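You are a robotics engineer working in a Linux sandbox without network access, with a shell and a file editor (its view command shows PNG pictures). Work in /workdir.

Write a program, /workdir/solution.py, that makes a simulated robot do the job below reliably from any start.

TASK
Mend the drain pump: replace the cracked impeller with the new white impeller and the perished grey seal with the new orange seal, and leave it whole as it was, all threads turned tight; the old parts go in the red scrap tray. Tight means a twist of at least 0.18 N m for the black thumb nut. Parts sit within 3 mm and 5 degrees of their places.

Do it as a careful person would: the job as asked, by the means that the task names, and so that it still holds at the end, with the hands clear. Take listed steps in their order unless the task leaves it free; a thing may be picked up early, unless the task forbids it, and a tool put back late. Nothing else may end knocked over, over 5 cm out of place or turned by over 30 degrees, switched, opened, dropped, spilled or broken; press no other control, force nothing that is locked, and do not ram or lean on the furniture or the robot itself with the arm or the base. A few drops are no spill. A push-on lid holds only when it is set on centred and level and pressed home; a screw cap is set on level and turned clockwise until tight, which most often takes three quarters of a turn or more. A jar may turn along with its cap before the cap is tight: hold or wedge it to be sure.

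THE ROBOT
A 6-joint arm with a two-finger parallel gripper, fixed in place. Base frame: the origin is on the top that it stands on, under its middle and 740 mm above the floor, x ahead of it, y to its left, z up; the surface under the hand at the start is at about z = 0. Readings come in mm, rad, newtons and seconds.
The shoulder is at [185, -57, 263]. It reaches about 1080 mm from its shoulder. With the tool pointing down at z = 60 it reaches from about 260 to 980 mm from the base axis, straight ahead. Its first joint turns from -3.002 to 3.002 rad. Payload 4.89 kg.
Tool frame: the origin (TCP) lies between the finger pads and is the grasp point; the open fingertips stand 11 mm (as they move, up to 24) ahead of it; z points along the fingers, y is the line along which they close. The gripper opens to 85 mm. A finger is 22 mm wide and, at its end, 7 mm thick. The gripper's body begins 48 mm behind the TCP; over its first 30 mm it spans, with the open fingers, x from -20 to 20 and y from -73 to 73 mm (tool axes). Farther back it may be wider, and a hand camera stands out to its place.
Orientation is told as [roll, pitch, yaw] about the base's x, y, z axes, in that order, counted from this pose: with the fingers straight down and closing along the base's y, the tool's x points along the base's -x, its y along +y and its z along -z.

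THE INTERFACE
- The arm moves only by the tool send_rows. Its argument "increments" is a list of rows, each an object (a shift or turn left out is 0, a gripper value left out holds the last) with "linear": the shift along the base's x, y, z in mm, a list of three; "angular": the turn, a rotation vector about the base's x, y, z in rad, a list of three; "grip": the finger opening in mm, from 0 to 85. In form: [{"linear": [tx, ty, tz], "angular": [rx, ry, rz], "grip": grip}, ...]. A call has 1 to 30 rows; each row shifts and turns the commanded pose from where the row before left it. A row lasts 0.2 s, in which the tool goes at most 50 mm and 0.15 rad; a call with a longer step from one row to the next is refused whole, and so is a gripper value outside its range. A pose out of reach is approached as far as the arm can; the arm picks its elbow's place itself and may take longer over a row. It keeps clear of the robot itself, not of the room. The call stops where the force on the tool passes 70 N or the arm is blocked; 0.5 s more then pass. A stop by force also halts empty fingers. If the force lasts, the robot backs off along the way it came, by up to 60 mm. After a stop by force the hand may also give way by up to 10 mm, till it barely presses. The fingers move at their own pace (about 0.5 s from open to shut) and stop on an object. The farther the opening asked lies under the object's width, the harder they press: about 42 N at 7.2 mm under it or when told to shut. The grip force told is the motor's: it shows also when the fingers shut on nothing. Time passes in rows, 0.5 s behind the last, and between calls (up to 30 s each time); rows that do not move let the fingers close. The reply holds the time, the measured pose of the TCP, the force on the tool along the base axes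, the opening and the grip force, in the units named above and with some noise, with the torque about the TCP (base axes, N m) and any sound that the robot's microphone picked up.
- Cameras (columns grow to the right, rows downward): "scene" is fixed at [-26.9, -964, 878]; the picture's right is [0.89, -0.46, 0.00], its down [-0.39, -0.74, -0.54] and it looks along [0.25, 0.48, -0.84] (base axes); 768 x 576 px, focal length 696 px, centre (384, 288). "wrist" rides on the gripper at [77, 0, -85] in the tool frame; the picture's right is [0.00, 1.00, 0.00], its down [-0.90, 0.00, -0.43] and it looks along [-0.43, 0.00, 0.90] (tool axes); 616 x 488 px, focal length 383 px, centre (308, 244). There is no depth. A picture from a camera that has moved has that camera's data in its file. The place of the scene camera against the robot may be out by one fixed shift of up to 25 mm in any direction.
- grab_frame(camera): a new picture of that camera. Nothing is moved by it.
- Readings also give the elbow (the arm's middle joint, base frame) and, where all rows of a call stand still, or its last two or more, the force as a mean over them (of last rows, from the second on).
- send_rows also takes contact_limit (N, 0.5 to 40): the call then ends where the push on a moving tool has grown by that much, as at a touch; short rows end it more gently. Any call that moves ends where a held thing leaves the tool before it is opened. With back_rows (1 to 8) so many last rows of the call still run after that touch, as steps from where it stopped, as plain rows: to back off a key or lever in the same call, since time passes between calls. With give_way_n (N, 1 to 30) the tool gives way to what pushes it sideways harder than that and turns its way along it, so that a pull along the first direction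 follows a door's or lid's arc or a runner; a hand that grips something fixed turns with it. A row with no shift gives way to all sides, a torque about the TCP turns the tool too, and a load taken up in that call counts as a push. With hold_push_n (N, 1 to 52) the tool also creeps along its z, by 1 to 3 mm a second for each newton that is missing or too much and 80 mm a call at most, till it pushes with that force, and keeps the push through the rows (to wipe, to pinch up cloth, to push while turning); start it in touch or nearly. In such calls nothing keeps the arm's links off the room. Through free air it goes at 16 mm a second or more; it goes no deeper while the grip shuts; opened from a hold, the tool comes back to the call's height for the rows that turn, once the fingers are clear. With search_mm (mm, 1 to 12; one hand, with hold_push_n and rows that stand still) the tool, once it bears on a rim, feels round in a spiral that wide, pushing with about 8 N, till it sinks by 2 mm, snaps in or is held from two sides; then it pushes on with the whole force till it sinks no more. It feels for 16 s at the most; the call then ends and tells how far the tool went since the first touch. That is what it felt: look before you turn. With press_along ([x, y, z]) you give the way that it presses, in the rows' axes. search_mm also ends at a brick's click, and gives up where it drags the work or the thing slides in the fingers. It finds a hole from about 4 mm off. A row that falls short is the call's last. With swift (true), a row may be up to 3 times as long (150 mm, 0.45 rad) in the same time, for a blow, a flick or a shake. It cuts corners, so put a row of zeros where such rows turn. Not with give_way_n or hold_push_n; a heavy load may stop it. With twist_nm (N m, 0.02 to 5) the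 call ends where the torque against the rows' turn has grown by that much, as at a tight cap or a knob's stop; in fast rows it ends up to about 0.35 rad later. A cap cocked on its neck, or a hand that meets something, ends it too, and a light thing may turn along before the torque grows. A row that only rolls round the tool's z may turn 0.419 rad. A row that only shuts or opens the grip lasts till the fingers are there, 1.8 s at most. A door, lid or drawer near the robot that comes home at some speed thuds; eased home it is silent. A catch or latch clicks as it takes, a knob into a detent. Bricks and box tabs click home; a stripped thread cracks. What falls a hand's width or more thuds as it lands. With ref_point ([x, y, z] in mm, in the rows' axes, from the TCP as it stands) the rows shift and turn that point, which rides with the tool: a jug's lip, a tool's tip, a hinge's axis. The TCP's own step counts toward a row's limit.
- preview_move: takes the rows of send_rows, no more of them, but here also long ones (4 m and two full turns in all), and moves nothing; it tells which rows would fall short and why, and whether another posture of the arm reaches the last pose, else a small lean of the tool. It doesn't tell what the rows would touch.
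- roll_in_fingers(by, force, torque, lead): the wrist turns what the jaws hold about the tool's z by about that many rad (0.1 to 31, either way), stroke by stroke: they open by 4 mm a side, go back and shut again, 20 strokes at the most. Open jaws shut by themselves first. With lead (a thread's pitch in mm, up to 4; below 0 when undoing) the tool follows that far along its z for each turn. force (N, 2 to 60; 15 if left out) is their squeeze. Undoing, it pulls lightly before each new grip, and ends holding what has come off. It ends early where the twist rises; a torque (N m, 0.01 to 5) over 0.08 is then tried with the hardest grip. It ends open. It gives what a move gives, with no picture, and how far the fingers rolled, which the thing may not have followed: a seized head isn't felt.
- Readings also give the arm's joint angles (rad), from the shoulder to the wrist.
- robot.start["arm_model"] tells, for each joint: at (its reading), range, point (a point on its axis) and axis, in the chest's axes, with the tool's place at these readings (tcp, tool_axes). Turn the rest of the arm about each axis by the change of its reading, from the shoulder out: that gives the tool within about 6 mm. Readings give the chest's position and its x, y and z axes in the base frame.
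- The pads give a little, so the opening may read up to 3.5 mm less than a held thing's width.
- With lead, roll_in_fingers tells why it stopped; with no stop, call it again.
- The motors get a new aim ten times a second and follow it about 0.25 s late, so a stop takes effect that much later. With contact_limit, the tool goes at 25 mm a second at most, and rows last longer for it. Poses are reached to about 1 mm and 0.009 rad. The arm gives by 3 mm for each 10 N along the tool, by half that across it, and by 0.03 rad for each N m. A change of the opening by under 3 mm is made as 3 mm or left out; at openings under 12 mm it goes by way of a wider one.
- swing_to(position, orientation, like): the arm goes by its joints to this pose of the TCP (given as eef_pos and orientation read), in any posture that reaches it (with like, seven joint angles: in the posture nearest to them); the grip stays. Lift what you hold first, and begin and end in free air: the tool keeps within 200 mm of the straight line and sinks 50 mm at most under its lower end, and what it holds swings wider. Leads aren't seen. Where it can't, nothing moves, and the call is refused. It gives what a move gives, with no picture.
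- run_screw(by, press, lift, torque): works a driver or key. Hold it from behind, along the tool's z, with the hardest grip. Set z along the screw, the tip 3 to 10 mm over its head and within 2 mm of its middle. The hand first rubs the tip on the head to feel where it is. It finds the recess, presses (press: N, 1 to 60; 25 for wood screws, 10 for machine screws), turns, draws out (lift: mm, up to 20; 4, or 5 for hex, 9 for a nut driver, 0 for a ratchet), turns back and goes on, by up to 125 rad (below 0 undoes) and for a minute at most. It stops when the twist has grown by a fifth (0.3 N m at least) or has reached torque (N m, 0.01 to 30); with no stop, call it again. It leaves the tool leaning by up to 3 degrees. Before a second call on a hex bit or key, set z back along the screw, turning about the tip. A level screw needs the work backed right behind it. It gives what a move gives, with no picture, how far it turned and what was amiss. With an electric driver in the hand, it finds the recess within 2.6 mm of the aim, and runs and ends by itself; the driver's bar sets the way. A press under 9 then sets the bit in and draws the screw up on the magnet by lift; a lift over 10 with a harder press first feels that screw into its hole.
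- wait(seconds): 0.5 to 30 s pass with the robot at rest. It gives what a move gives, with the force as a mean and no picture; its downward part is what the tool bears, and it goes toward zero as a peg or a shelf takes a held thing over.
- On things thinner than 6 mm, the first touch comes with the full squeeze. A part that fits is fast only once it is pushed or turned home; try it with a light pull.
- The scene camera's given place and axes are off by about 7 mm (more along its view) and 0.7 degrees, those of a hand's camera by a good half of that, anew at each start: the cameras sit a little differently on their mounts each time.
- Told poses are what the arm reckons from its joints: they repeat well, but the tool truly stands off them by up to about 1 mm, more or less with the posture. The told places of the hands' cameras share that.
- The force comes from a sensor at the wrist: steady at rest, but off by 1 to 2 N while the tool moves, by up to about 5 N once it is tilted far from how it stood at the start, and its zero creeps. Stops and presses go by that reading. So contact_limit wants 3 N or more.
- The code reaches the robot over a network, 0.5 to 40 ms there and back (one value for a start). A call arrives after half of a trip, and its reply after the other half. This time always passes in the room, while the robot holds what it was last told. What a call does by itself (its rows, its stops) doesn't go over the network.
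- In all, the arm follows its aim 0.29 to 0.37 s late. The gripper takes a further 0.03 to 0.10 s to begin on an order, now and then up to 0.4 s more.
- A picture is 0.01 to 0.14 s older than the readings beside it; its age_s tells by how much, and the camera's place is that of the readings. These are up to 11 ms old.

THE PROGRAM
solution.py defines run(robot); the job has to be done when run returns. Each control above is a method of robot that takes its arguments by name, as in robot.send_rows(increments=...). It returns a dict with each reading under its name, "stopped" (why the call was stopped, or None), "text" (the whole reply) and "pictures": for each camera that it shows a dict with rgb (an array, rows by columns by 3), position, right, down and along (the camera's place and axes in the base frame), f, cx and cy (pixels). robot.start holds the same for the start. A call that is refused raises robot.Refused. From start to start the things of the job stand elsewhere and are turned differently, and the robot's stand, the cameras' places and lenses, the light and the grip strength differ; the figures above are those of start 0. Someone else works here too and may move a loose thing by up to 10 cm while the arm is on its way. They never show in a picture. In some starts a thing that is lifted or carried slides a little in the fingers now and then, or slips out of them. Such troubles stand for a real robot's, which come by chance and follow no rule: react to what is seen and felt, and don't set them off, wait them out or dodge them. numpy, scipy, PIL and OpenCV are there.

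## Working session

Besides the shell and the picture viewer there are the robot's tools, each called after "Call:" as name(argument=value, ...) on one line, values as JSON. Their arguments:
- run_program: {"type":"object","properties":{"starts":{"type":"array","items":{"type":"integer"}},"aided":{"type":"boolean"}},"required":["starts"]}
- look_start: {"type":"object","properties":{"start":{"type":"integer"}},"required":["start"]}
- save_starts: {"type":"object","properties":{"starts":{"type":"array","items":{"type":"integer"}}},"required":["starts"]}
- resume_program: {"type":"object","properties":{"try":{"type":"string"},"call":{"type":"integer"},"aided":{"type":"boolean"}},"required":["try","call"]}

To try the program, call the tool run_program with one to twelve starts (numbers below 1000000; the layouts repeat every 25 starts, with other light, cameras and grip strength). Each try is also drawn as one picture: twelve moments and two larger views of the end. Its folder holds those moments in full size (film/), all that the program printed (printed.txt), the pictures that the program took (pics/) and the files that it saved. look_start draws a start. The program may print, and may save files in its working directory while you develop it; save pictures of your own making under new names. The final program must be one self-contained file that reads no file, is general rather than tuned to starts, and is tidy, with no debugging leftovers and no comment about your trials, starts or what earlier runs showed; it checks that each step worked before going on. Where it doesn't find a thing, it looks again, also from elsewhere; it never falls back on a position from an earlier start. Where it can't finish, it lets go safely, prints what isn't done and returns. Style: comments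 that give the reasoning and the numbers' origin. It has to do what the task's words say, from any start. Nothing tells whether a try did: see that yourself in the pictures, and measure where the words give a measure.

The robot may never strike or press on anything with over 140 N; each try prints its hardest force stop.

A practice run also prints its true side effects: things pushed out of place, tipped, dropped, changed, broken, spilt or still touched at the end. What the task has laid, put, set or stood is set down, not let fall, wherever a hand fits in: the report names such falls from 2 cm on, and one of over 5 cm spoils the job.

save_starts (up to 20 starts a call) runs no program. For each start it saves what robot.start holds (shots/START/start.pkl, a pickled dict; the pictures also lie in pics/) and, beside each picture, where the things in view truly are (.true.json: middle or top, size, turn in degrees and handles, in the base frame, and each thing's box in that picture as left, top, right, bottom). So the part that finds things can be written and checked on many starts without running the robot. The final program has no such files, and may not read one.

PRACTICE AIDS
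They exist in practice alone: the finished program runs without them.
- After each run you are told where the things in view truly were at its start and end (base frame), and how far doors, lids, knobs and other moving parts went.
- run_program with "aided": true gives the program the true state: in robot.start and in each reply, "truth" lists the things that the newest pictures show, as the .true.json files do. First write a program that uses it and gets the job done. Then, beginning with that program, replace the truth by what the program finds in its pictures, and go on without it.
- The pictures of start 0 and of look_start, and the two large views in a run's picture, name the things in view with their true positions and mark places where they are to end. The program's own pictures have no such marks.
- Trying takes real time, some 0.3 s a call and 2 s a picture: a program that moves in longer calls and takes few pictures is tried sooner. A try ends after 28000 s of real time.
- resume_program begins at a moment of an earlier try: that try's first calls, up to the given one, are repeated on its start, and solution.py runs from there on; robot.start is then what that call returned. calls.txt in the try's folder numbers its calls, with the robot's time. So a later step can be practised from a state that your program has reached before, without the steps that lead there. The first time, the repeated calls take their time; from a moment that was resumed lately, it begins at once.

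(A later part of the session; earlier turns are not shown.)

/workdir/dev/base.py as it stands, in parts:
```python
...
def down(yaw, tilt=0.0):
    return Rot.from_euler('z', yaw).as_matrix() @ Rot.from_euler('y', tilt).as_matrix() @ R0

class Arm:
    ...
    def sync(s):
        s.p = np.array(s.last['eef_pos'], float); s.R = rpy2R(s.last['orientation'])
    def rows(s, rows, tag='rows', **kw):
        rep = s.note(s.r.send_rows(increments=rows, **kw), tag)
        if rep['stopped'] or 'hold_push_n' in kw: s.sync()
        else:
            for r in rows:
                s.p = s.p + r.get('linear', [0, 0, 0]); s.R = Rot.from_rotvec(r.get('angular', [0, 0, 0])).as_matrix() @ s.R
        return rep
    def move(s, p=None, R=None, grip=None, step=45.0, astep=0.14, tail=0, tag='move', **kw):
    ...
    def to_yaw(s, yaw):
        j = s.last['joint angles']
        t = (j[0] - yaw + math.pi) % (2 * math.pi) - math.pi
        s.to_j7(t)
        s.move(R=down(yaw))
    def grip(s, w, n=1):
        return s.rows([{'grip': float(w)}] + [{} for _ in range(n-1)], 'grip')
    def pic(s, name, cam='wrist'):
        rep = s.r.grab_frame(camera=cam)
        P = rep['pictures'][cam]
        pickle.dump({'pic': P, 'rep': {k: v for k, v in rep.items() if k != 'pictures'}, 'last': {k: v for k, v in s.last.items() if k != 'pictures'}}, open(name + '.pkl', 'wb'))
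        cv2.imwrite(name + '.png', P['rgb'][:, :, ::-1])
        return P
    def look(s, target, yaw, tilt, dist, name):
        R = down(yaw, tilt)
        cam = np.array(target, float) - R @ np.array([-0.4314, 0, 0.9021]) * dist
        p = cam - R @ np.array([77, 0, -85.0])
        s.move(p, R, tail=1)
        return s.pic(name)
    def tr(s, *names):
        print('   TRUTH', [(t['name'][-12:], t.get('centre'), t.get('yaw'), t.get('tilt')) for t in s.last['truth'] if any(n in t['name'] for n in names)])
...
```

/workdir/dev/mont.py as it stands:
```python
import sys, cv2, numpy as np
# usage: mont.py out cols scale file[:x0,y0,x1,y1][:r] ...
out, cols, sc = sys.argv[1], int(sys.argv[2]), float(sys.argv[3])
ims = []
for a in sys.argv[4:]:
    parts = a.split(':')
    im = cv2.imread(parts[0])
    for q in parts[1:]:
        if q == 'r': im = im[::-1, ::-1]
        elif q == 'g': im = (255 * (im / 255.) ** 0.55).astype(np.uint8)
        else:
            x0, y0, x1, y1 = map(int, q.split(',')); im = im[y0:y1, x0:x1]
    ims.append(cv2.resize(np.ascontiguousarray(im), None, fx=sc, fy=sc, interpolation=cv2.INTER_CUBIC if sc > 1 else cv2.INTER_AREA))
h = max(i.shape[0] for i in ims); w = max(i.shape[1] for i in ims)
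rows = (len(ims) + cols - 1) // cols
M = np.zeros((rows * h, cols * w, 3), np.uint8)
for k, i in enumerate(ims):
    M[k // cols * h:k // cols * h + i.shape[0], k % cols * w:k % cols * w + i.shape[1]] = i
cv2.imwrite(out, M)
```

```bash
cd /workdir; R=$(ls -d runs/* | tail -1); cut -c1-200 $R/printed.txt | sed -e 's/, /,/g' | grep -v "^back" | head -150;  python3 dev/mont.py pics/m2.png 3 1.0 $R/ch0.png $R/i0.png $R/i1.png $R/i2.png $R/i5.png $R/i6.png
```

```text
move t=2.4 w4 [233.2,-420.4,249.4] [0.002,0.0,0.251] F [-0.2,-0.1,0.0] T [0.0,-0.06,0.01] g 85.1 0.1 j7 -1.73  
move t=4.2 w8 [233.4,-420.6,189.4] [0.0,-0.002,0.249] F [-0.2,-0.5,0.3] T [0.06,-0.02,0.0] g 36.3 0.0 j7 -1.73  
spin t=7.2 w11 [233.4,-420.6,189.2] [0.0,0.0,1.953] F [-0.1,0.0,0.6] T [0.01,-0.03,0.0] g 36.3 0.0 j7 2.85  
move t=8.9 w14 [233.2,-420.7,146.1] [0.0,0.0,1.955] F [0.4,-0.3,0.4] T [0.05,0.04,0.04] g 35.9 0.1 j7 2.85  
grip t=10.6 w21 [233.3,-420.7,146.1] [0.0,0.0,1.956] F [0.36,-0.32,0.53] T [0.02,0.2,0.11] g 26.6 19.2 j7 2.848  
loosen t=11.7 w27 [233.3,-420.7,146.1] [0.0,0.0,2.007] F [0.2,-0.3,0.4] T [0.03,-0.03,-0.06] g 26.3 20.1 j7 2.796  
loosen t=12.8 w36 [233.4,-420.7,146.1] [0.0,0.0,2.07] F [0.5,0.2,0.8] T [0.0,0.14,-0.12] g 26.3 19.1 j7 2.735  
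loosen t=13.9 w45 [233.5,-420.7,146.1] [-0.002,0.002,2.133] F [0.3,0.6,0.5] T [-0.1,0.16,-0.08] g 26.3 18.7 j7 2.672  
turn t=17.7 w78 [232.9,-420.7,146.9] [0.002,0.0,1.37] F [-0.98,0.39,0.01] T [0.02,0.02,0.02] g 25.9 18.5 j7 -2.85  
   TRUTH [('pump motor',[246.0,-473.0,70.0],-76.0,0),('ck thumb nut',[233.0,-420.0,127.0],-115.0,0),('ck thumb nut',[259.0,-525.0,126.0],-76.0,0)]
grip t=23.3 w96 [233.3,-420.3,147.4] [0.003,-0.004,1.953] F [0.01,-0.08,0.34] T [0.01,0.01,0.0] g 26.3 20.0 j7 2.854  
turn t=27.2 w127 [232.8,-420.3,148.4] [-0.003,0.0,1.368] F [-0.3,-0.25,-2.98] T [0.02,-0.05,-0.03] g 26.3 20.4 j7 -2.85  
   TRUTH [('pump motor',[246.0,-473.0,70.0],-76.0,0),('ck thumb nut',[233.0,-420.0,128.0],-148.0,0),('ck thumb nut',[259.0,-525.0,126.0],-76.0,0)]
grip t=32.8 w146 [233.2,-420.4,148.7] [0.004,0.0,1.95] F [0.68,-0.14,0.35] T [0.1,-0.09,0.01] g 26.3 20.2 j7 2.857  
turn t=36.6 w168 [232.9,-420.3,149.6] [-0.003,0.0,1.365] F [0.1,-0.1,-1.45] T [-0.06,-0.08,-0.02] g 26.3 19.9 j7 -2.847  
   TRUTH [('pump motor',[246.0,-473.0,70.0],-76.0,0),('ck thumb nut',[233.0,-420.0,129.0],179.0,0),('ck thumb nut',[259.0,-525.0,126.0],-76.0,0)]
grip t=42.2 w185 [233.4,-420.7,150.0] [0.002,0.0,1.953] F [0.64,0.27,0.16] T [-0.01,-0.03,0.01] g 26.6 20.3 j7 2.852  
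turn t=46.1 w201 [233.0,-420.5,151.0] [0.0,0.002,1.368] F [0.07,0.26,-1.83] T [-0.1,-0.01,-0.03] g 26.6 20.2 j7 -2.848  
   TRUTH [('pump motor',[246.0,-473.0,70.0],-76.0,0),('ck thumb nut',[233.0,-420.0,130.0],146.0,0),('ck thumb nut',[259.0,-525.0,126.0],-76.0,0)]
grip t=51.7 w213 [233.4,-420.5,151.4] [0.0,0.0,1.949] F [0.59,0.19,-0.27] T [0.05,0.01,0.02] g 26.6 20.3 j7 2.855  
turn t=55.7 w233 [233.0,-420.5,152.3] [0.0,-0.004,1.368] F [-0.2,-0.32,-1.48] T [-0.12,-0.04,-0.01] g 26.6 20.4 j7 -2.85  
   TRUTH [('pump motor',[246.0,-473.0,70.0],-76.0,0),('ck thumb nut',[233.0,-420.0,130.0],113.0,0),('ck thumb nut',[259.0,-525.0,126.0],-76.0,0)]
grip t=61.3 w247 [233.3,-420.9,153.3] [0.002,-0.003,1.95] F [0.56,0.24,0.13] T [-0.07,-0.02,0.0] g 26.6 19.6 j7 2.855  
turn t=65.2 w265 [232.7,-420.6,154.1] [0.0,0.002,1.368] F [-0.03,0.5,0.29] T [-0.05,-0.06,-0.01] g 26.6 20.0 j7 -2.847  
   TRUTH [('pump motor',[246.0,-473.0,70.0],-76.0,0),('ck thumb nut',[233.0,-420.0,131.0],79.0,0),('ck thumb nut',[259.0,-525.0,126.0],-76.0,0)]
pull t=66.7 w270 [232.7,-420.6,154.2] [0.0,0.002,1.368] F [0.07,-0.71,-5.38] T [-0.07,-0.07,0.01] g 26.6 19.8 j7 -2.847  
   TRUTH [('pump motor',[246.0,-473.0,70.0],-76.0,0),('ck thumb nut',[233.0,-420.0,131.0],79.0,0),('ck thumb nut',[259.0,-525.0,126.0],-76.0,0)]
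unpull t=67.5 w273 [232.7,-420.6,154.1] [0.002,0.002,1.368] F [-0.3,0.8,-0.5] T [-0.03,-0.07,0.0] g 26.6 20.3 j7 -2.847  
grip t=73.1 w282 [233.1,-420.6,153.9] [0.003,0.0,1.95] F [0.51,0.61,0.07] T [-0.06,0.0,-0.01] g 26.6 20.0 j7 2.857  
turn t=77.0 w298 [233.0,-420.3,155.0] [0.004,0.0,1.368] F [0.09,0.16,-0.21] T [-0.02,0.0,0.0] g 26.6 20.2 j7 -2.847  
   TRUTH [('pump motor',[246.0,-473.0,70.0],-76.0,0),('ck thumb nut',[233.0,-420.0,133.0],45.0,0),('ck thumb nut',[259.0,-525.0,126.0],-76.0,0)]
pull t=78.5 w307 [233.1,-420.5,157.0] [0.004,0.0,1.368] F [0.11,0.31,-0.43] T [-0.03,-0.03,0.01] g 26.6 20.0 j7 -2.845  
   TRUTH [('pump motor',[246.0,-473.0,70.0],-76.0,0),('ck thumb nut',[233.0,-420.0,135.0],45.0,0),('ck thumb nut',[259.0,-525.0,126.0],-76.0,0)]
move t=80.2 w311 [233.0,-420.1,197.5] [0.004,0.0,1.368] F [0.0,-0.3,-0.7] T [0.02,-0.02,0.0] g 26.6 19.6 j7 -2.845  
spin t=81.5 w313 [233.0,-420.0,197.2] [0.0,-0.002,0.257] F [0.2,-0.2,-0.4] T [0.03,0.02,0.0] g 26.6 19.9 j7 -1.737  
move t=82.4 w316 [233.0,-420.1,197.2] [0.0,-0.002,0.248] F [0.0,-0.4,-0.7] T [0.06,-0.01,0.0] g 26.6 20.3 j7 -1.728  
move t=83.7 w319 [250.4,-300.3,197.5] [0.0,0.0,0.246] F [-0.1,-0.2,-0.1] T [0.04,-0.04,-0.02] g 26.6 19.9 j7 -1.639  
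move t=85.2 w321 [250.1,-299.9,49.0] [0.0,-0.002,0.246] F [0.2,0.0,-0.2] T [-0.01,0.01,0.02] g 26.6 20.4 j7 -1.639  
move t=87.4 w326 [250.4,-300.2,40.6] [0.0,-0.002,0.246] F [-0.1,0.1,0.1] T [-0.05,-0.02,0.02] g 26.6 20.6 j7 -1.639 stopped in row 8: the force on the tool changed by as much as was asked; the
grip t=88.5 w328 [250.3,-300.2,40.5] [0.0,-0.002,0.246] F [-0.16,0.17,-0.01] T [-0.04,0.0,0.02] g 39.2 0.1 j7 -1.639  
move t=89.9 w331 [249.5,-300.2,200.7] [-0.002,-0.002,0.246] F [0.4,0.3,0.3] T [-0.06,0.04,0.01] g 39.2 0.1 j7 -1.642  
move t=91.8 w333 [258.4,-525.5,190.2] [0.002,0.005,0.255] F [0.4,0.3,-0.3] T [-0.04,0.06,0.0] g 35.9 0.1 j7 -1.703  
spin t=94.7 w336 [258.3,-525.5,189.8] [-0.004,0.0,1.981] F [0.2,0.6,0.3] T [-0.1,0.03,0.01] g 35.9 0.0 j7 2.852  
move t=96.4 w339 [258.5,-524.9,146.4] [-0.004,0.0,1.981] F [0.1,-0.3,0.4] T [0.03,0.02,0.03] g 35.9 0.0 j7 2.852  
grip t=98.1 w346 [258.7,-524.8,146.5] [0.002,0.001,1.981] F [0.32,-0.13,0.65] T [0.02,0.13,0.04] g 26.3 19.9 j7 2.852  
loosen t=99.2 w350 [258.8,-524.8,146.5] [0.007,0.002,2.037] F [0.5,0.0,0.7] T [-0.05,0.11,-0.02] g 26.3 20.1 j7 2.798  
loosen t=100.2 w354 [258.8,-524.9,146.6] [0.004,-0.002,2.098] F [-0.6,-0.3,1.0] T [0.08,-0.08,-0.01] g 26.3 19.6 j7 2.737  
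loosen t=101.3 w359 [258.8,-524.8,146.6] [0.003,-0.002,2.159] F [-0.4,0.4,0.1] T [-0.01,0.02,0.0] g 26.3 19.8 j7 2.677  
turn t=105.2 w376 [258.6,-524.9,147.6] [0.002,0.003,1.4] F [0.07,-0.33,-2.8] T [-0.07,-0.08,0.0] g 26.3 19.0 j7 -2.848  
   TRUTH [('pump motor',[246.0,-473.0,70.0],-76.0,0),('ck thumb nut',[251.0,-300.0,18.0],-19.0,0),('ck thumb nut',[259.0,-525.0,127.0],-112.0,0)]
grip t=110.9 w387 [258.7,-524.9,147.7] [0.0,0.0,1.981] F [0.1,0.1,0.15] T [-0.03,-0.01,-0.01] g 25.9 20.0 j7 2.852  
turn t=115.7 w411 [258.5,-524.9,148.4] [0.0,-0.002,1.399] F [0.11,-0.53,-0.88] T [-0.05,-0.03,0.01] g 25.9 20.3 j7 -2.85  
   TRUTH [('pump motor',[246.0,-473.0,70.0],-76.0,0),('ck thumb nut',[251.0,-300.0,18.0],-19.0,0),('ck thumb nut',[259.0,-525.0,128.0],-145.0,0)]
grip t=121.4 w425 [258.7,-525.3,150.0] [0.0,-0.002,1.977] F [0.12,0.37,-0.03] T [-0.06,0.07,0.01] g 26.3 19.4 j7 2.855  
turn t=125.3 w446 [258.5,-525.3,151.1] [-0.002,0.0,1.399] F [0.25,-0.43,-2.69] T [-0.04,-0.02,-0.02] g 26.3 20.1 j7 -2.852  
   TRUTH [('pump motor',[246.0,-473.0,70.0],-76.0,0),('ck thumb nut',[251.0,-300.0,18.0],-19.0,0),('ck thumb nut',[259.0,-525.0,129.0],-178.0,0)]
grip t=131.6 w458 [258.8,-525.1,151.3] [0.003,0.004,1.977] F [0.03,0.38,0.34] T [-0.01,-0.05,0.0] g 26.3 19.9 j7 2.855  
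turn t=135.5 w477 [258.6,-525.1,152.2] [0.0,0.004,1.4] F [0.43,-0.19,0.27] T [0.01,0.0,-0.01] g 26.3 20.0 j7 -2.85  
   TRUTH [('pump motor',[246.0,-473.0,70.0],-76.0,0),('ck thumb nut',[251.0,-300.0,18.0],-19.0,0),('ck thumb nut',[259.0,-525.0,130.0],150.0,0)]
grip t=141.0 w493 [258.7,-525.0,151.8] [-0.002,-0.001,1.985] F [0.34,0.24,0.32] T [-0.04,0.01,0.02] g 26.6 20.4 j7 2.848  
turn t=145.8 w523 [258.6,-525.1,152.7] [0.0,-0.002,1.4] F [-0.09,-0.29,-0.98] T [-0.05,-0.03,-0.01] g 26.6 20.4 j7 -2.85  
   TRUTH [('pump motor',[246.0,-473.0,70.0],-76.0,0),('ck thumb nut',[251.0,-300.0,18.0],-19.0,0),('ck thumb nut',[259.0,-525.0,131.0],116.0,0)]
grip t=152.3 w543 [258.7,-525.1,154.8] [0.0,0.002,1.981] F [0.17,0.01,0.66] T [0.05,0.0,0.01] g 26.6 20.7 j7 2.852  
turn t=156.2 w565 [258.7,-525.1,155.9] [0.0,0.004,1.394] F [0.09,0.39,2.6] T [0.0,-0.06,-0.03] g 26.6 20.2 j7 -2.843  
   TRUTH [('pump motor',[246.0,-473.0,70.0],-76.0,0),('ck thumb nut',[251.0,-300.0,18.0],-19.0,0),('ck thumb nut',[259.0,-525.0,131.0],82.0,0)]
pull t=157.7 w574 [258.7,-525.1,155.9] [0.0,0.004,1.394] F [-0.19,0.07,0.06] T [-0.02,-0.05,-0.02] g 26.6 20.0 j7 -2.845  
   TRUTH [('pump motor',[246.0,-473.0,70.0],-76.0,0),('ck thumb nut',[251.0,-300.0,18.0],-19.0,0),('ck thumb nut',[259.0,-525.0,131.0],82.0,0)]
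unpull t=158.6 w580 [258.7,-525.1,155.9] [0.0,0.004,1.394] F [-0.3,0.7,2.5] T [0.01,-0.06,-0.03] g 26.6 19.8 j7 -2.845  
grip t=164.0 w595 [258.7,-525.0,155.0] [0.003,0.002,1.979] F [0.12,-0.07,0.09] T [0.02,-0.03,-0.01] g 26.6 19.7 j7 2.854  
turn t=167.8 w616 [258.6,-524.7,155.9] [0.001,-0.002,1.398] F [0.27,-0.08,-0.08] T [0.04,0.04,-0.01] g 26.6 20.0 j7 -2.848  
   TRUTH [('pump motor',[246.0,-473.0,70.0],-76.0,0),('ck thumb nut',[251.0,-300.0,18.0],-19.0,0),('ck thumb nut',[259.0,-525.0,132.0],49.0,0)]
pull t=169.3 w622 [258.7,-524.7,157.9] [0.001,-0.002,1.398] F [0.19,-0.4,-0.51] T [0.05,0.0,-0.01] g 26.6 19.9 j7 -2.848  
   TRUTH [('pump motor',[246.0,-473.0,70.0],-76.0,0),('ck thumb nut',[251.0,-300.0,18.0],-19.0,0),('ck thumb nut',[259.0,-525.0,134.0],49.0,0)]
move t=171.0 w626 [258.9,-524.9,197.6] [0.001,-0.002,1.398] F [-0.1,-0.4,-0.3] T [0.05,-0.04,-0.01] g 26.6 19.8 j7 -2.848  
spin t=172.3 w628 [258.9,-525.1,197.5] [0.004,-0.002,0.256] F [-0.1,-0.2,-0.2] T [0.03,0.0,-0.01] g 26.6 19.9 j7 -1.707  
move t=173.2 w630 [258.9,-525.1,197.5] [0.002,-0.002,0.255] F [-0.2,-0.6,-0.4] T [0.07,-0.02,-0.01] g 26.6 20.1 j7 -1.707  
move t=175.3 w635 [250.0,-240.0,197.3] [0.0,0.004,0.255] F [0.4,-0.5,0.1] T [0.07,0.04,0.01] g 26.6 20.6 j7 -1.606  
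move t=176.8 w638 [249.6,-240.2,50.0] [0.0,0.004,0.255] F [-0.2,-0.3,0.7] T [0.04,-0.02,0.0] g 26.6 19.9 j7 -1.609  
move t=178.9 w644 [249.9,-240.2,41.5] [0.0,0.004,0.255] F [-0.1,-0.3,0.0] T [0.05,-0.04,0.02] g 26.6 19.6 j7 -1.606 stopped in row 8: the force on the tool changed by as much as was asked; the
grip t=179.9 w646 [249.9,-240.1,41.4] [0.002,0.004,0.255] F [-0.1,-0.38,0.24] T [0.06,-0.04,0.02] g 39.2 0.0 j7 -1.606  
move t=181.4 w648 [249.7,-239.7,199.9] [-0.002,0.004,0.255] F [0.0,-0.2,-0.8] T [0.03,0.01,0.01] g 39.2 0.1 j7 -1.607  
move t=183.3 w649 [245.4,-473.3,199.5] [0.003,0.004,0.255] F [0.2,-0.2,-0.3] T [0.03,0.04,0.0] g 45.1 0.0 j7 -1.717  
move t=184.8 w651 [245.6,-473.4,152.6] [0.0,0.003,0.255] F [0.1,0.0,0.5] T [-0.02,0.01,0.01] g 45.1 0.0 j7 -1.717  
grip t=185.9 w655 [245.6,-473.3,152.7] [0.0,0.003,0.255] F [0.25,0.16,0.62] T [-0.01,0.03,0.01] g 30.7 42.0 j7 -1.717  
move t=188.2 w662 [245.6,-472.8,232.7] [0.0,0.003,0.255] F [-0.2,0.2,-1.3] T [-0.04,-0.04,0.01] g 30.7 41.7 j7 -1.717  
move t=189.9 w666 [329.7,-660.5,232.2] [0.002,0.0,0.246] F [0.2,0.0,-0.2] T [-0.02,0.0,0.02] g 30.7 41.7 j7 -1.618  
move t=191.3 w669 [329.5,-660.6,94.8] [0.0,0.0,0.246] F [0.1,0.1,-0.2] T [-0.03,0.02,0.01] g 30.7 41.7 j7 -1.618  
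move t=193.6 w676 [329.5,-661.0,86.8] [0.0,0.002,0.246] F [0.3,0.1,0.5] T [-0.04,0.09,0.01] g 30.7 41.6 j7 -1.618 stopped in row 9: the force on the tool changed by as much as was asked; the c
grip t=194.7 w679 [329.5,-661.0,86.7] [0.0,0.002,0.246] F [0.27,0.08,0.38] T [-0.01,0.05,0.0] g 42.9 0.1 j7 -1.618  
move t=195.9 w681 [330.1,-659.5,199.8] [0.0,0.002,0.246] F [0.0,-0.6,-0.5] T [0.1,-0.02,0.0] g 42.9 0.1 j7 -1.616  
move t=197.2 w683 [321.0,-661.8,145.4] [-0.002,-0.005,0.253] F [0.1,0.0,0.6] T [-0.01,-0.01,0.01] g 42.9 0.1 j7 -1.641  
move t=198.9 w686 [246.6,-472.5,219.4] [-0.003,-0.005,0.253] F [0.2,-1.0,0.0] T [0.15,0.02,0.01] g 84.7 0.1 j7 -1.717  
move t=200.6 w689 [277.7,-464.5,170.7] [0.0,0.442,0.251] F [0.0,-0.5,0.4] T [0.09,-0.04,-0.01] g 84.7 0.0 j7 -1.431  
move t=202.4 w691 [250.4,-471.8,158.6] [0.002,-0.003,0.25] F [0.1,-0.3,-0.1] T [0.04,0.01,-0.01] g 84.7 0.0 j7 -1.707  
move t=204.1 w695 [212.6,-481.4,159.9] [-0.002,-0.459,0.251] F [0.2,-0.1,0.3] T [-0.03,0.07,-0.04] g 84.7 0.3 j7 -2.033  
move t=205.6 w697 [246.3,-472.3,190.3] [-0.004,-0.002,0.253] F [-0.7,0.1,-0.4] T [-0.04,-0.12,0.03] g 24.1 0.1 j7 -1.716  
spin t=207.1 w698 [246.4,-472.4,190.3] [0.0,-0.002,-1.319] F [0.3,-0.4,0.0] T [0.05,0.02,0.02] g 24.1 0.1 j7 -0.141  
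move t=208.0 w699 [246.4,-472.4,190.3] [0.0,-0.002,-1.319] F [0.1,-0.2,-0.1] T [0.03,0.0,0.03] g 24.1 0.1 j7 -0.143  
move t=209.3 w701 [246.3,-472.1,140.0] [0.0,-0.002,-1.319] F [-0.3,-0.2,0.3] T [0.02,-0.03,0.01] g 24.1 0.1 j7 -0.143  
move t=212.6 w708 [246.4,-472.2,124.9] [0.0,-0.002,-1.319] F [0.0,-0.1,0.6] T [0.02,0.01,0.01] g 24.1 0.0 j7 -0.143 stopped in row 14: the force on the tool changed by as much as was asked; th
move t=213.5 w712 [246.4,-472.4,125.8] [0.0,-0.002,-1.319] F [0.2,-0.3,0.0] T [0.04,0.03,-0.01] g 24.1 0.2 j7 -0.143  
grip t=215.0 w719 [246.1,-472.6,126.0] [-0.002,-0.002,-1.319] F [-1.11,-0.48,0.38] T [0.02,0.1,0.0] g 14.8 41.7 j7 -0.143  
move t=216.5 w727 [246.1,-472.5,126.0] [-0.002,-0.004,-1.319] F [-1.79,-4.85,-5.62] T [-0.02,0.04,-0.02] g 14.8 42.3 j7 -0.143  
   TRUTH [('pump motor',[246.0,-473.0,70.0],-76.0,0),('ked impeller',[246.0,-473.0,100.0],-76.0,0)]
move t=218.0 w737 [246.0,-472.4,126.0] [0.0,-0.004,-1.319] F [-1.61,-6.7,-10.91] T [-0.14,0.03,0.02] g 14.8 41.5 j7 -0.143  
   TRUTH [('pump motor',[246.0,-473.0,70.0],-76.0,0),('ked impeller',[246.0,-473.0,100.0],-76.0,0)]
move t=219.5 w745 [246.1,-471.9,131.6] [-0.002,-0.004,-1.319] F [-1.24,-2.51,-1.43] T [-0.04,0.05,0.0] g 14.8 42.2 j7 -0.143  {'heard': 'pop'}
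   TRUTH [('pump motor',[246.0,-473.0,70.0],-76.0,0),('ked impeller',[246.0,-472.0,106.0],-76.0,1)]
move t=220.9 w754 [246.1,-471.9,133.9] [0.0,-0.002,-1.319] F [-0.22,-0.73,-1.04] T [0.05,0.04,0.0] g 14.8 42.2 j7 -0.143  
   TRUTH [('pump motor',[246.0,-473.0,70.0],-76.0,0),('ked impeller',[246.0,-472.0,108.0],-76.0,0)]
move t=222.4 w758 [246.1,-472.0,136.1] [0.0,-0.002,-1.319] F [0.05,0.03,-0.82] T [0.0,-0.02,-0.03] g 14.8 42.2 j7 -0.143  
   TRUTH [('pump motor',[246.0,-473.0,70.0],-76.0,0),('ked impeller',[246.0,-472.0,110.0],-76.0,0)]
move t=223.9 w761 [246.1,-472.0,138.1] [0.0,-0.002,-1.319] F [0.22,-0.27,-0.41] T [0.07,0.04,-0.02] g 14.8 41.8 j7 -0.143  
   TRUTH [('pump motor',[246.0,-473.0,70.0],-76.0,0),('ked impeller',[246.0,-472.0,112.0],-77.0,0)]
move t=225.4 w766 [246.2,-472.0,140.0] [0.0,-0.002,-1.319] F [0.18,-0.14,-0.67] T [0.04,0.03,-0.01] g 14.8 41.7 j7 -0.143  
   TRUTH [('pump motor',[246.0,-473.0,70.0],-76.0,0),('ked impeller',[246.0,-472.0,114.0],-76.0,0)]
move t=226.9 w769 [246.1,-472.1,141.9] [0.0,-0.002,-1.319] F [0.36,-0.13,-0.68] T [0.01,0.07,-0.02] g 14.8 41.8 j7 -0.143  
   TRUTH [('pump motor',[246.0,-473.0,70.0],-76.0,0),('ked impeller',[246.0,-472.0,116.0],-77.0,0)]
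move t=228.4 w772 [246.2,-472.0,144.3] [0.0,-0.002,-1.319] F [0.28,-0.09,-0.56] T [-0.02,0.05,-0.02] g 14.8 41.6 j7 -0.143  
   TRUTH [('pump motor',[246.0,-473.0,70.0],-76.0,0),('ked impeller',[246.0,-472.0,119.0],-77.0,0)]
move t=229.8 w777 [246.2,-471.9,146.3] [0.0,-0.002,-1.319] F [0.4,-0.52,-0.45] T [0.08,0.05,-0.02] g 14.8 42.0 j7 -0.143  
   TRUTH [('pump motor',[246.0,-473.0,70.0],-76.0,0),('ked impeller',[246.0,-472.0,121.0],-77.0,0)]
move t=231.5 w783 [246.1,-471.9,186.4] [0.0,-0.002,-1.319] F [0.3,-0.2,-0.5] T [0.03,0.03,-0.01] g 14.8 41.4 j7 -0.143  
   TRUTH [('pump motor',[246.0,-473.0,70.0],-76.0,0),('ked impeller',[246.0,-472.0,161.0],-77.0,0)]
```

View /workdir/pics/m2.png

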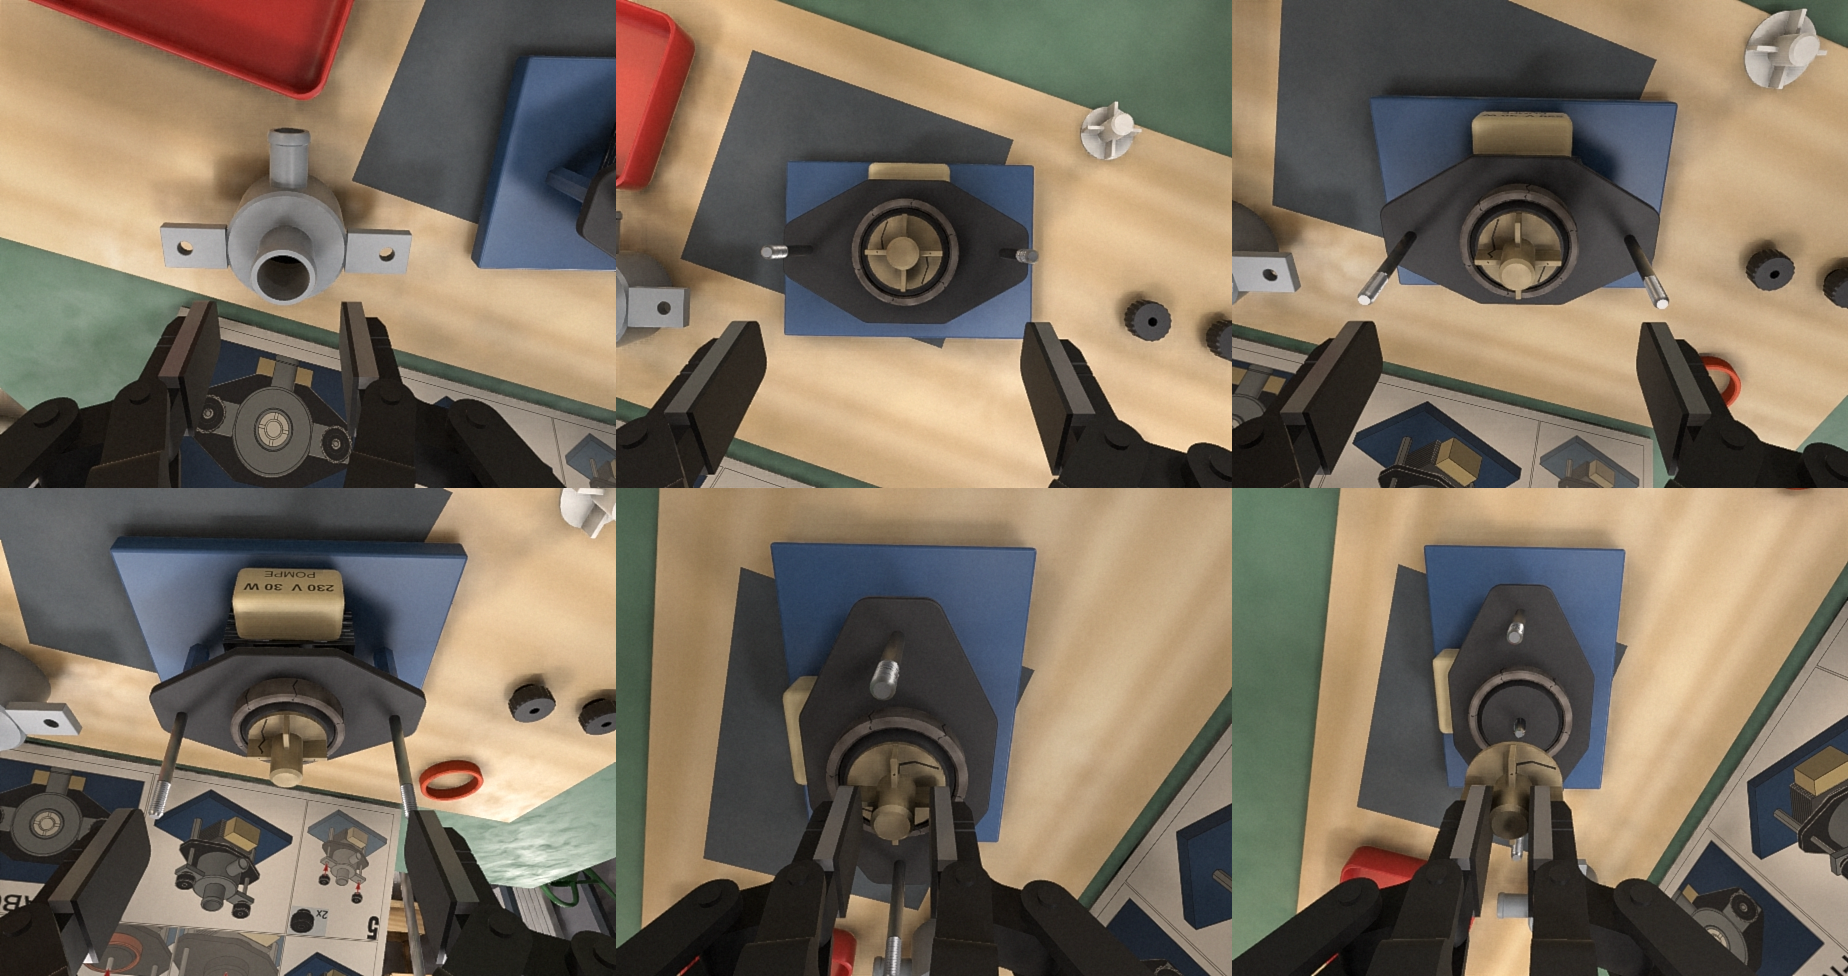

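```bash
cd /workdir; cat > dev/e5.py <<'EOF'
def fine(a, p, n=3):
    for _ in range(n):
        e = np.array(p, float) - a.last['eef_pos']
        if np.abs(e).max() < 0.15: break
        a.rows([{'linear': list(map(float, e))}], 'fine')
    a.sync()
def run(robot):
    a = Arm(robot)
    C = [245.9, -472.6]; Y = 0.25 - math.pi / 2
    a.move([192, -700, 186], down(0.25)); a.pic('t0')
    a.move([192, -700, 58])
    a.move([192, -700, 45], contact_limit=3, step=1.5)
    a.grip(30); a.move([192, -700, 200], grip=85); a.tr('crack')
    a.look([*C, 92], 0.25, 0.445, 160, 'j0')
    a.look([*C, 92], 0.25, -0.3, 140, 'j1')
    a.move([*C, 190], down(0.25)); a.to_yaw(Y)
    a.move([*C, 130], grip=68, tail=1); a.pic('j2')
    fine(a, [*C, 110])
    a.move([*C, 85], contact_limit=3, step=1.5)
    a.move(a.p + [0, 0, 3.2]); a.pic('j3')
    a.grip(49, 3)
    for k in range(12):
        a.move(a.p + [0, 0, 2], tail=3); a.tr('perish', 'motor')
    a.move(a.p + [0, 0, 60], step=10, tail=1); a.pic('j4'); a.tr('perish', 'motor')
    a.move([192, -765, 186], down(0.25))
    a.move([192, -765, 45])
    a.move([192, -765, 25], contact_limit=3, step=1.5)
    a.move(a.p + [0, 0, 0.5])
    a.grip(64); a.move([192, -765, 200], grip=85); a.tr('perish')
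    a.look([192, -734, 13], 0.25, 0, 250, 't1')
    a.move([*C, 220])
    a.look([*C, 92], 0.25, 0.445, 160, 'k0')
    a.look([*C, 92], 0.25, -0.6, 150, 'k1')
    a.move([*C, 170], down(0.25), tail=1); a.pic('k2')
    for i, y in enumerate([0.25 - math.pi / 2, 0.25 - math.pi, 0.25 + math.pi / 2]):
        a.to_yaw(y); a.pic('k%d' % (3 + i))
    a.to_yaw(Y)
    S = [366, -293]
    a.move([*S, 170], grip=68); a.move([*S, 70], tail=1); a.pic('l0')
    fine(a, [*S, 40])
    a.move([*S, 20], contact_limit=3, step=1.5)
    a.move(a.p + [0, 0, 4.5]); a.pic('l1')
    a.grip(55, 3); a.pic('l2')
    a.grip(51, 3); a.pic('l3')
    a.grip(44, 3); a.pic('l4')
    a.grip(64, 3); a.pic('l5'); a.tr('orange')
    a.grip(54.5, 3)
    a.move(a.p + [0, 0, 20], step=5, tail=1); a.tr('orange')
    a.move([*S, 170]); a.move([*C, 170]); a.move([*C, 135], tail=1); a.pic('l6'); a.tr('orange')
    fine(a, [*C, 115]); a.pic('l7')
    a.move([*C, 90], contact_limit=3, step=1.0); a.tr('orange', 'motor'); a.pic('l8')
    for k in range(8):
        a.move(a.p + [0, 0, -1.5], tail=3); a.tr('orange', 'motor')
        if a.last['mean force'][2] > 25: break
    a.pic('l9')
EOF
cat dev/base.py dev/e5.py > solution.py; grep -c . runs/007_start0/calls.txt; tail -3 runs/007_start0/calls.txt; grep -E "^(back|turn)" runs/007_start0/printed.txt | cut -c1-120 | sed -n 13,24p
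```

```text
117
115 229.8 s send_rows
116 231.5 s send_rows
117 231.5 s grab_frame
turn t=77.0 w298 [233.0, -420.3, 155.0] [0.004, 0.0, 1.368] F [0.09, 0.16, -0.21] T [-0.02, 0.0, 0.0] g 26.6 20.2 j7 -2.
turn t=105.2 w376 [258.6, -524.9, 147.6] [0.002, 0.003, 1.4] F [0.07, -0.33, -2.8] T [-0.07, -0.08, 0.0] g 26.3 19.0 j7 
back t=109.2 w380 [258.6, -525.0, 147.6] [0.0, 0.0, 1.981] F [-0.1, 0.2, 0.0] T [-0.04, -0.03, -0.01] g 34.4 0.1 j7 2.85
turn t=115.7 w411 [258.5, -524.9, 148.4] [0.0, -0.002, 1.399] F [0.11, -0.53, -0.88] T [-0.05, -0.03, 0.01] g 25.9 20.3 
back t=119.6 w417 [258.5, -525.4, 150.0] [0.0, -0.002, 1.979] F [0.0, 0.2, -0.2] T [-0.01, 0.0, 0.0] g 34.4 0.0 j7 2.855
turn t=125.3 w446 [258.5, -525.3, 151.1] [-0.002, 0.0, 1.399] F [0.25, -0.43, -2.69] T [-0.04, -0.02, -0.02] g 26.3 20.1
back t=129.0 w450 [258.6, -525.2, 151.2] [0.003, 0.003, 1.979] F [0.1, 0.3, -0.1] T [-0.03, 0.0, 0.0] g 34.4 0.0 j7 2.85
turn t=135.5 w477 [258.6, -525.1, 152.2] [0.0, 0.004, 1.4] F [0.43, -0.19, 0.27] T [0.01, 0.0, -0.01] g 26.3 20.0 j7 -2.
back t=139.3 w484 [258.5, -525.1, 151.8] [0.0, -0.001, 1.985] F [-0.1, 0.0, 0.3] T [-0.02, 0.0, 0.01] g 33.7 0.1 j7 2.84
turn t=145.8 w523 [258.6, -525.1, 152.7] [0.0, -0.002, 1.4] F [-0.09, -0.29, -0.98] T [-0.05, -0.03, -0.01] g 26.6 20.4 
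back t=149.7 w529 [258.5, -525.2, 154.6] [0.0, 0.002, 1.981] F [0.3, -0.1, -0.2] T [0.01, 0.07, 0.0] g 34.0 0.0 j7 2.852
turn t=156.2 w565 [258.7, -525.1, 155.9] [0.0, 0.004, 1.394] F [0.09, 0.39, 2.6] T [0.0, -0.06, -0.03] g 26.6 20.2 j7 -2
```

Call:
resume_program(try="runs/007_start0", call=117, aided=true)

```text
start 0: the program ran to its end; ended at 350 s after 99 calls; force stops 0; side effects: wp seal old is still touched; picture: runs/008_start0/film.png
truly, at the start (base frame, mm): pump motor middle [246.0, -473.0, 70.0], turned -76.0 degrees; new orange seal middle [366.0, -293.0, 15.0], turned -47.0 degrees; grey pump chamber middle [233.0, -476.0, 110.0], turned -76.0 degrees; new white impeller middle [128.0, -357.0, 21.0], turned -79.0 degrees; black thumb nut middle [233.0, -420.0, 126.0], turned -76.0 degrees; black thumb nut middle [259.0, -525.0, 126.0], turned -76.0 degrees; tray top [192.0, -734.0, 13.0], turned -94.0 degrees
truly, at the end (base frame, mm): pump motor middle [246.0, -473.0, 70.0], turned -76.0 degrees; grey pump chamber middle [317.0, -664.0, 44.0], turned -77.0 degrees; new white impeller middle [128.0, -357.0, 21.0], turned -79.0 degrees; black thumb nut middle [251.0, -300.0, 18.0], turned -19.0 degrees; black thumb nut middle [250.0, -241.0, 18.0], turned -17.0 degrees; cracked impeller middle [187.0, -674.0, 25.0], turned 15.0 degrees; perished grey seal middle [246.0, -473.0, 85.0], turned -76.0 degrees; tray top [186.0, -705.0, 13.0], turned -93.0 degrees; pump repair board middle [257.0, -528.0, 5.0], turned -94.0 degrees; red scrap tray middle [186.0, -705.0, 23.0], turned -93.0 degrees; drain pump leaflet middle [527.0, -518.0, 133.0], turned -94.0 degrees
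F [-0.3, -0.6, 0.3] T [0.08, -0.06, 0.0] g 55.1 0.0 j7 -0.145  
move t=337.3 w1243 [246.4, -473.3, 106.5] [0.01, -0.004, -1.325] F [0.2, 0.1, 1.0] T [-0.04, 0.04, 0.03] g 55.1 0.3 j7 -0.143 stopped in row 11: the force on the tool changed by as much as was asked; the commanded pose now lies on the r {'stopped in row 11': "the force on the tool changed by as much as was asked; the commanded pose now lies on the row's line, as far along as the tool got"}
   TRUTH [('pump motor', [246.0, -473.0, 70.0], -76.0, 0), (' orange seal', [366.0, -293.0, 15.0], -46.0, 0)]
move t=338.9 w1251 [246.5, -472.9, 106.4] [0.009, -0.005, -1.325] F [-0.38, -0.31, 2.54] T [-0.09, 0.07, 0.03] g 55.1 0.2 j7 -0.143  
   TRUTH [('pump motor', [246.0, -473.0, 70.0], -76.0, 0), (' orange seal', [366.0, -293.0, 15.0], -46.0, 0)]
move t=340.3 w1258 [245.8, -473.1, 105.9] [0.005, -0.005, -1.325] F [-1.34, 1.31, 6.72] T [-0.04, 0.17, -0.01] g 55.5 2.2 j7 -0.14  
   TRUTH [('pump motor', [246.0, -473.0, 70.0], -76.0, 0), (' orange seal', [366.0, -293.0, 15.0], -46.0, 0)]
move t=341.8 w1264 [245.5, -473.1, 105.5] [0.002, -0.007, -1.325] F [-1.87, 0.02, 9.11] T [-0.1, 0.27, 0.0] g 55.9 2.7 j7 -0.14  
   TRUTH [('pump motor', [246.0, -473.0, 70.0], -76.0, 0), (' orange seal', [366.0, -293.0, 15.0], -46.0, 0)]
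move t=344.0 w1273 [245.7, -472.5, 100.2] [0.009, -0.005, -1.326] F [-2.08, -0.31, 5.99] T [0.06, 0.06, 0.02] g 57.0 6.9 j7 -0.141  
   TRUTH [('pump motor', [246.0, -473.0, 70.0], -76.0, 0), (' orange seal', [366.0, -293.0, 15.0], -46.0, 0)]
move t=345.5 w1279 [245.7, -472.5, 100.2] [0.009, -0.003, -1.326] F [-3.28, 1.33, 4.22] T [0.11, 0.08, 0.01] g 57.0 7.6 j7 -0.141  
   TRUTH [('pump motor', [246.0, -473.0, 70.0], -76.0, 0), (' orange seal', [366.0, -293.0, 15.0], -46.0, 0)]
move t=346.9 w1286 [245.7, -472.9, 99.4] [0.011, -0.005, -1.326] F [-3.06, 1.62, 7.09] T [0.06, 0.06, 0.0] g 57.0 7.4 j7 -0.143  
   TRUTH [('pump motor', [246.0, -473.0, 70.0], -76.0, 0), (' orange seal', [366.0, -293.0, 15.0], -46.0, 0)]
move t=348.4 w1294 [245.7, -472.8, 98.8] [0.012, -0.007, -1.327] F [-0.99, 1.09, 7.23] T [0.08, -0.04, 0.0] g 57.0 7.7 j7 -0.145  
   TRUTH [('pump motor', [246.0, -473.0, 70.0], -76.0, 0), (' orange seal', [366.0, -293.0, 15.0], -46.0, 0)]
move t=349.9 w1299 [246.0, -473.5, 97.0] [0.01, -0.009, -1.327] F [-1.25, 0.56, 7.19] T [0.02, 0.01, 0.01] g 57.0 7.3 j7 -0.143  
   TRUTH [('pump motor', [246.0, -473.0, 70.0], -76.0, 0), (' orange seal', [366.0, -293.0, 15.0], -46.0, 0)]
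```

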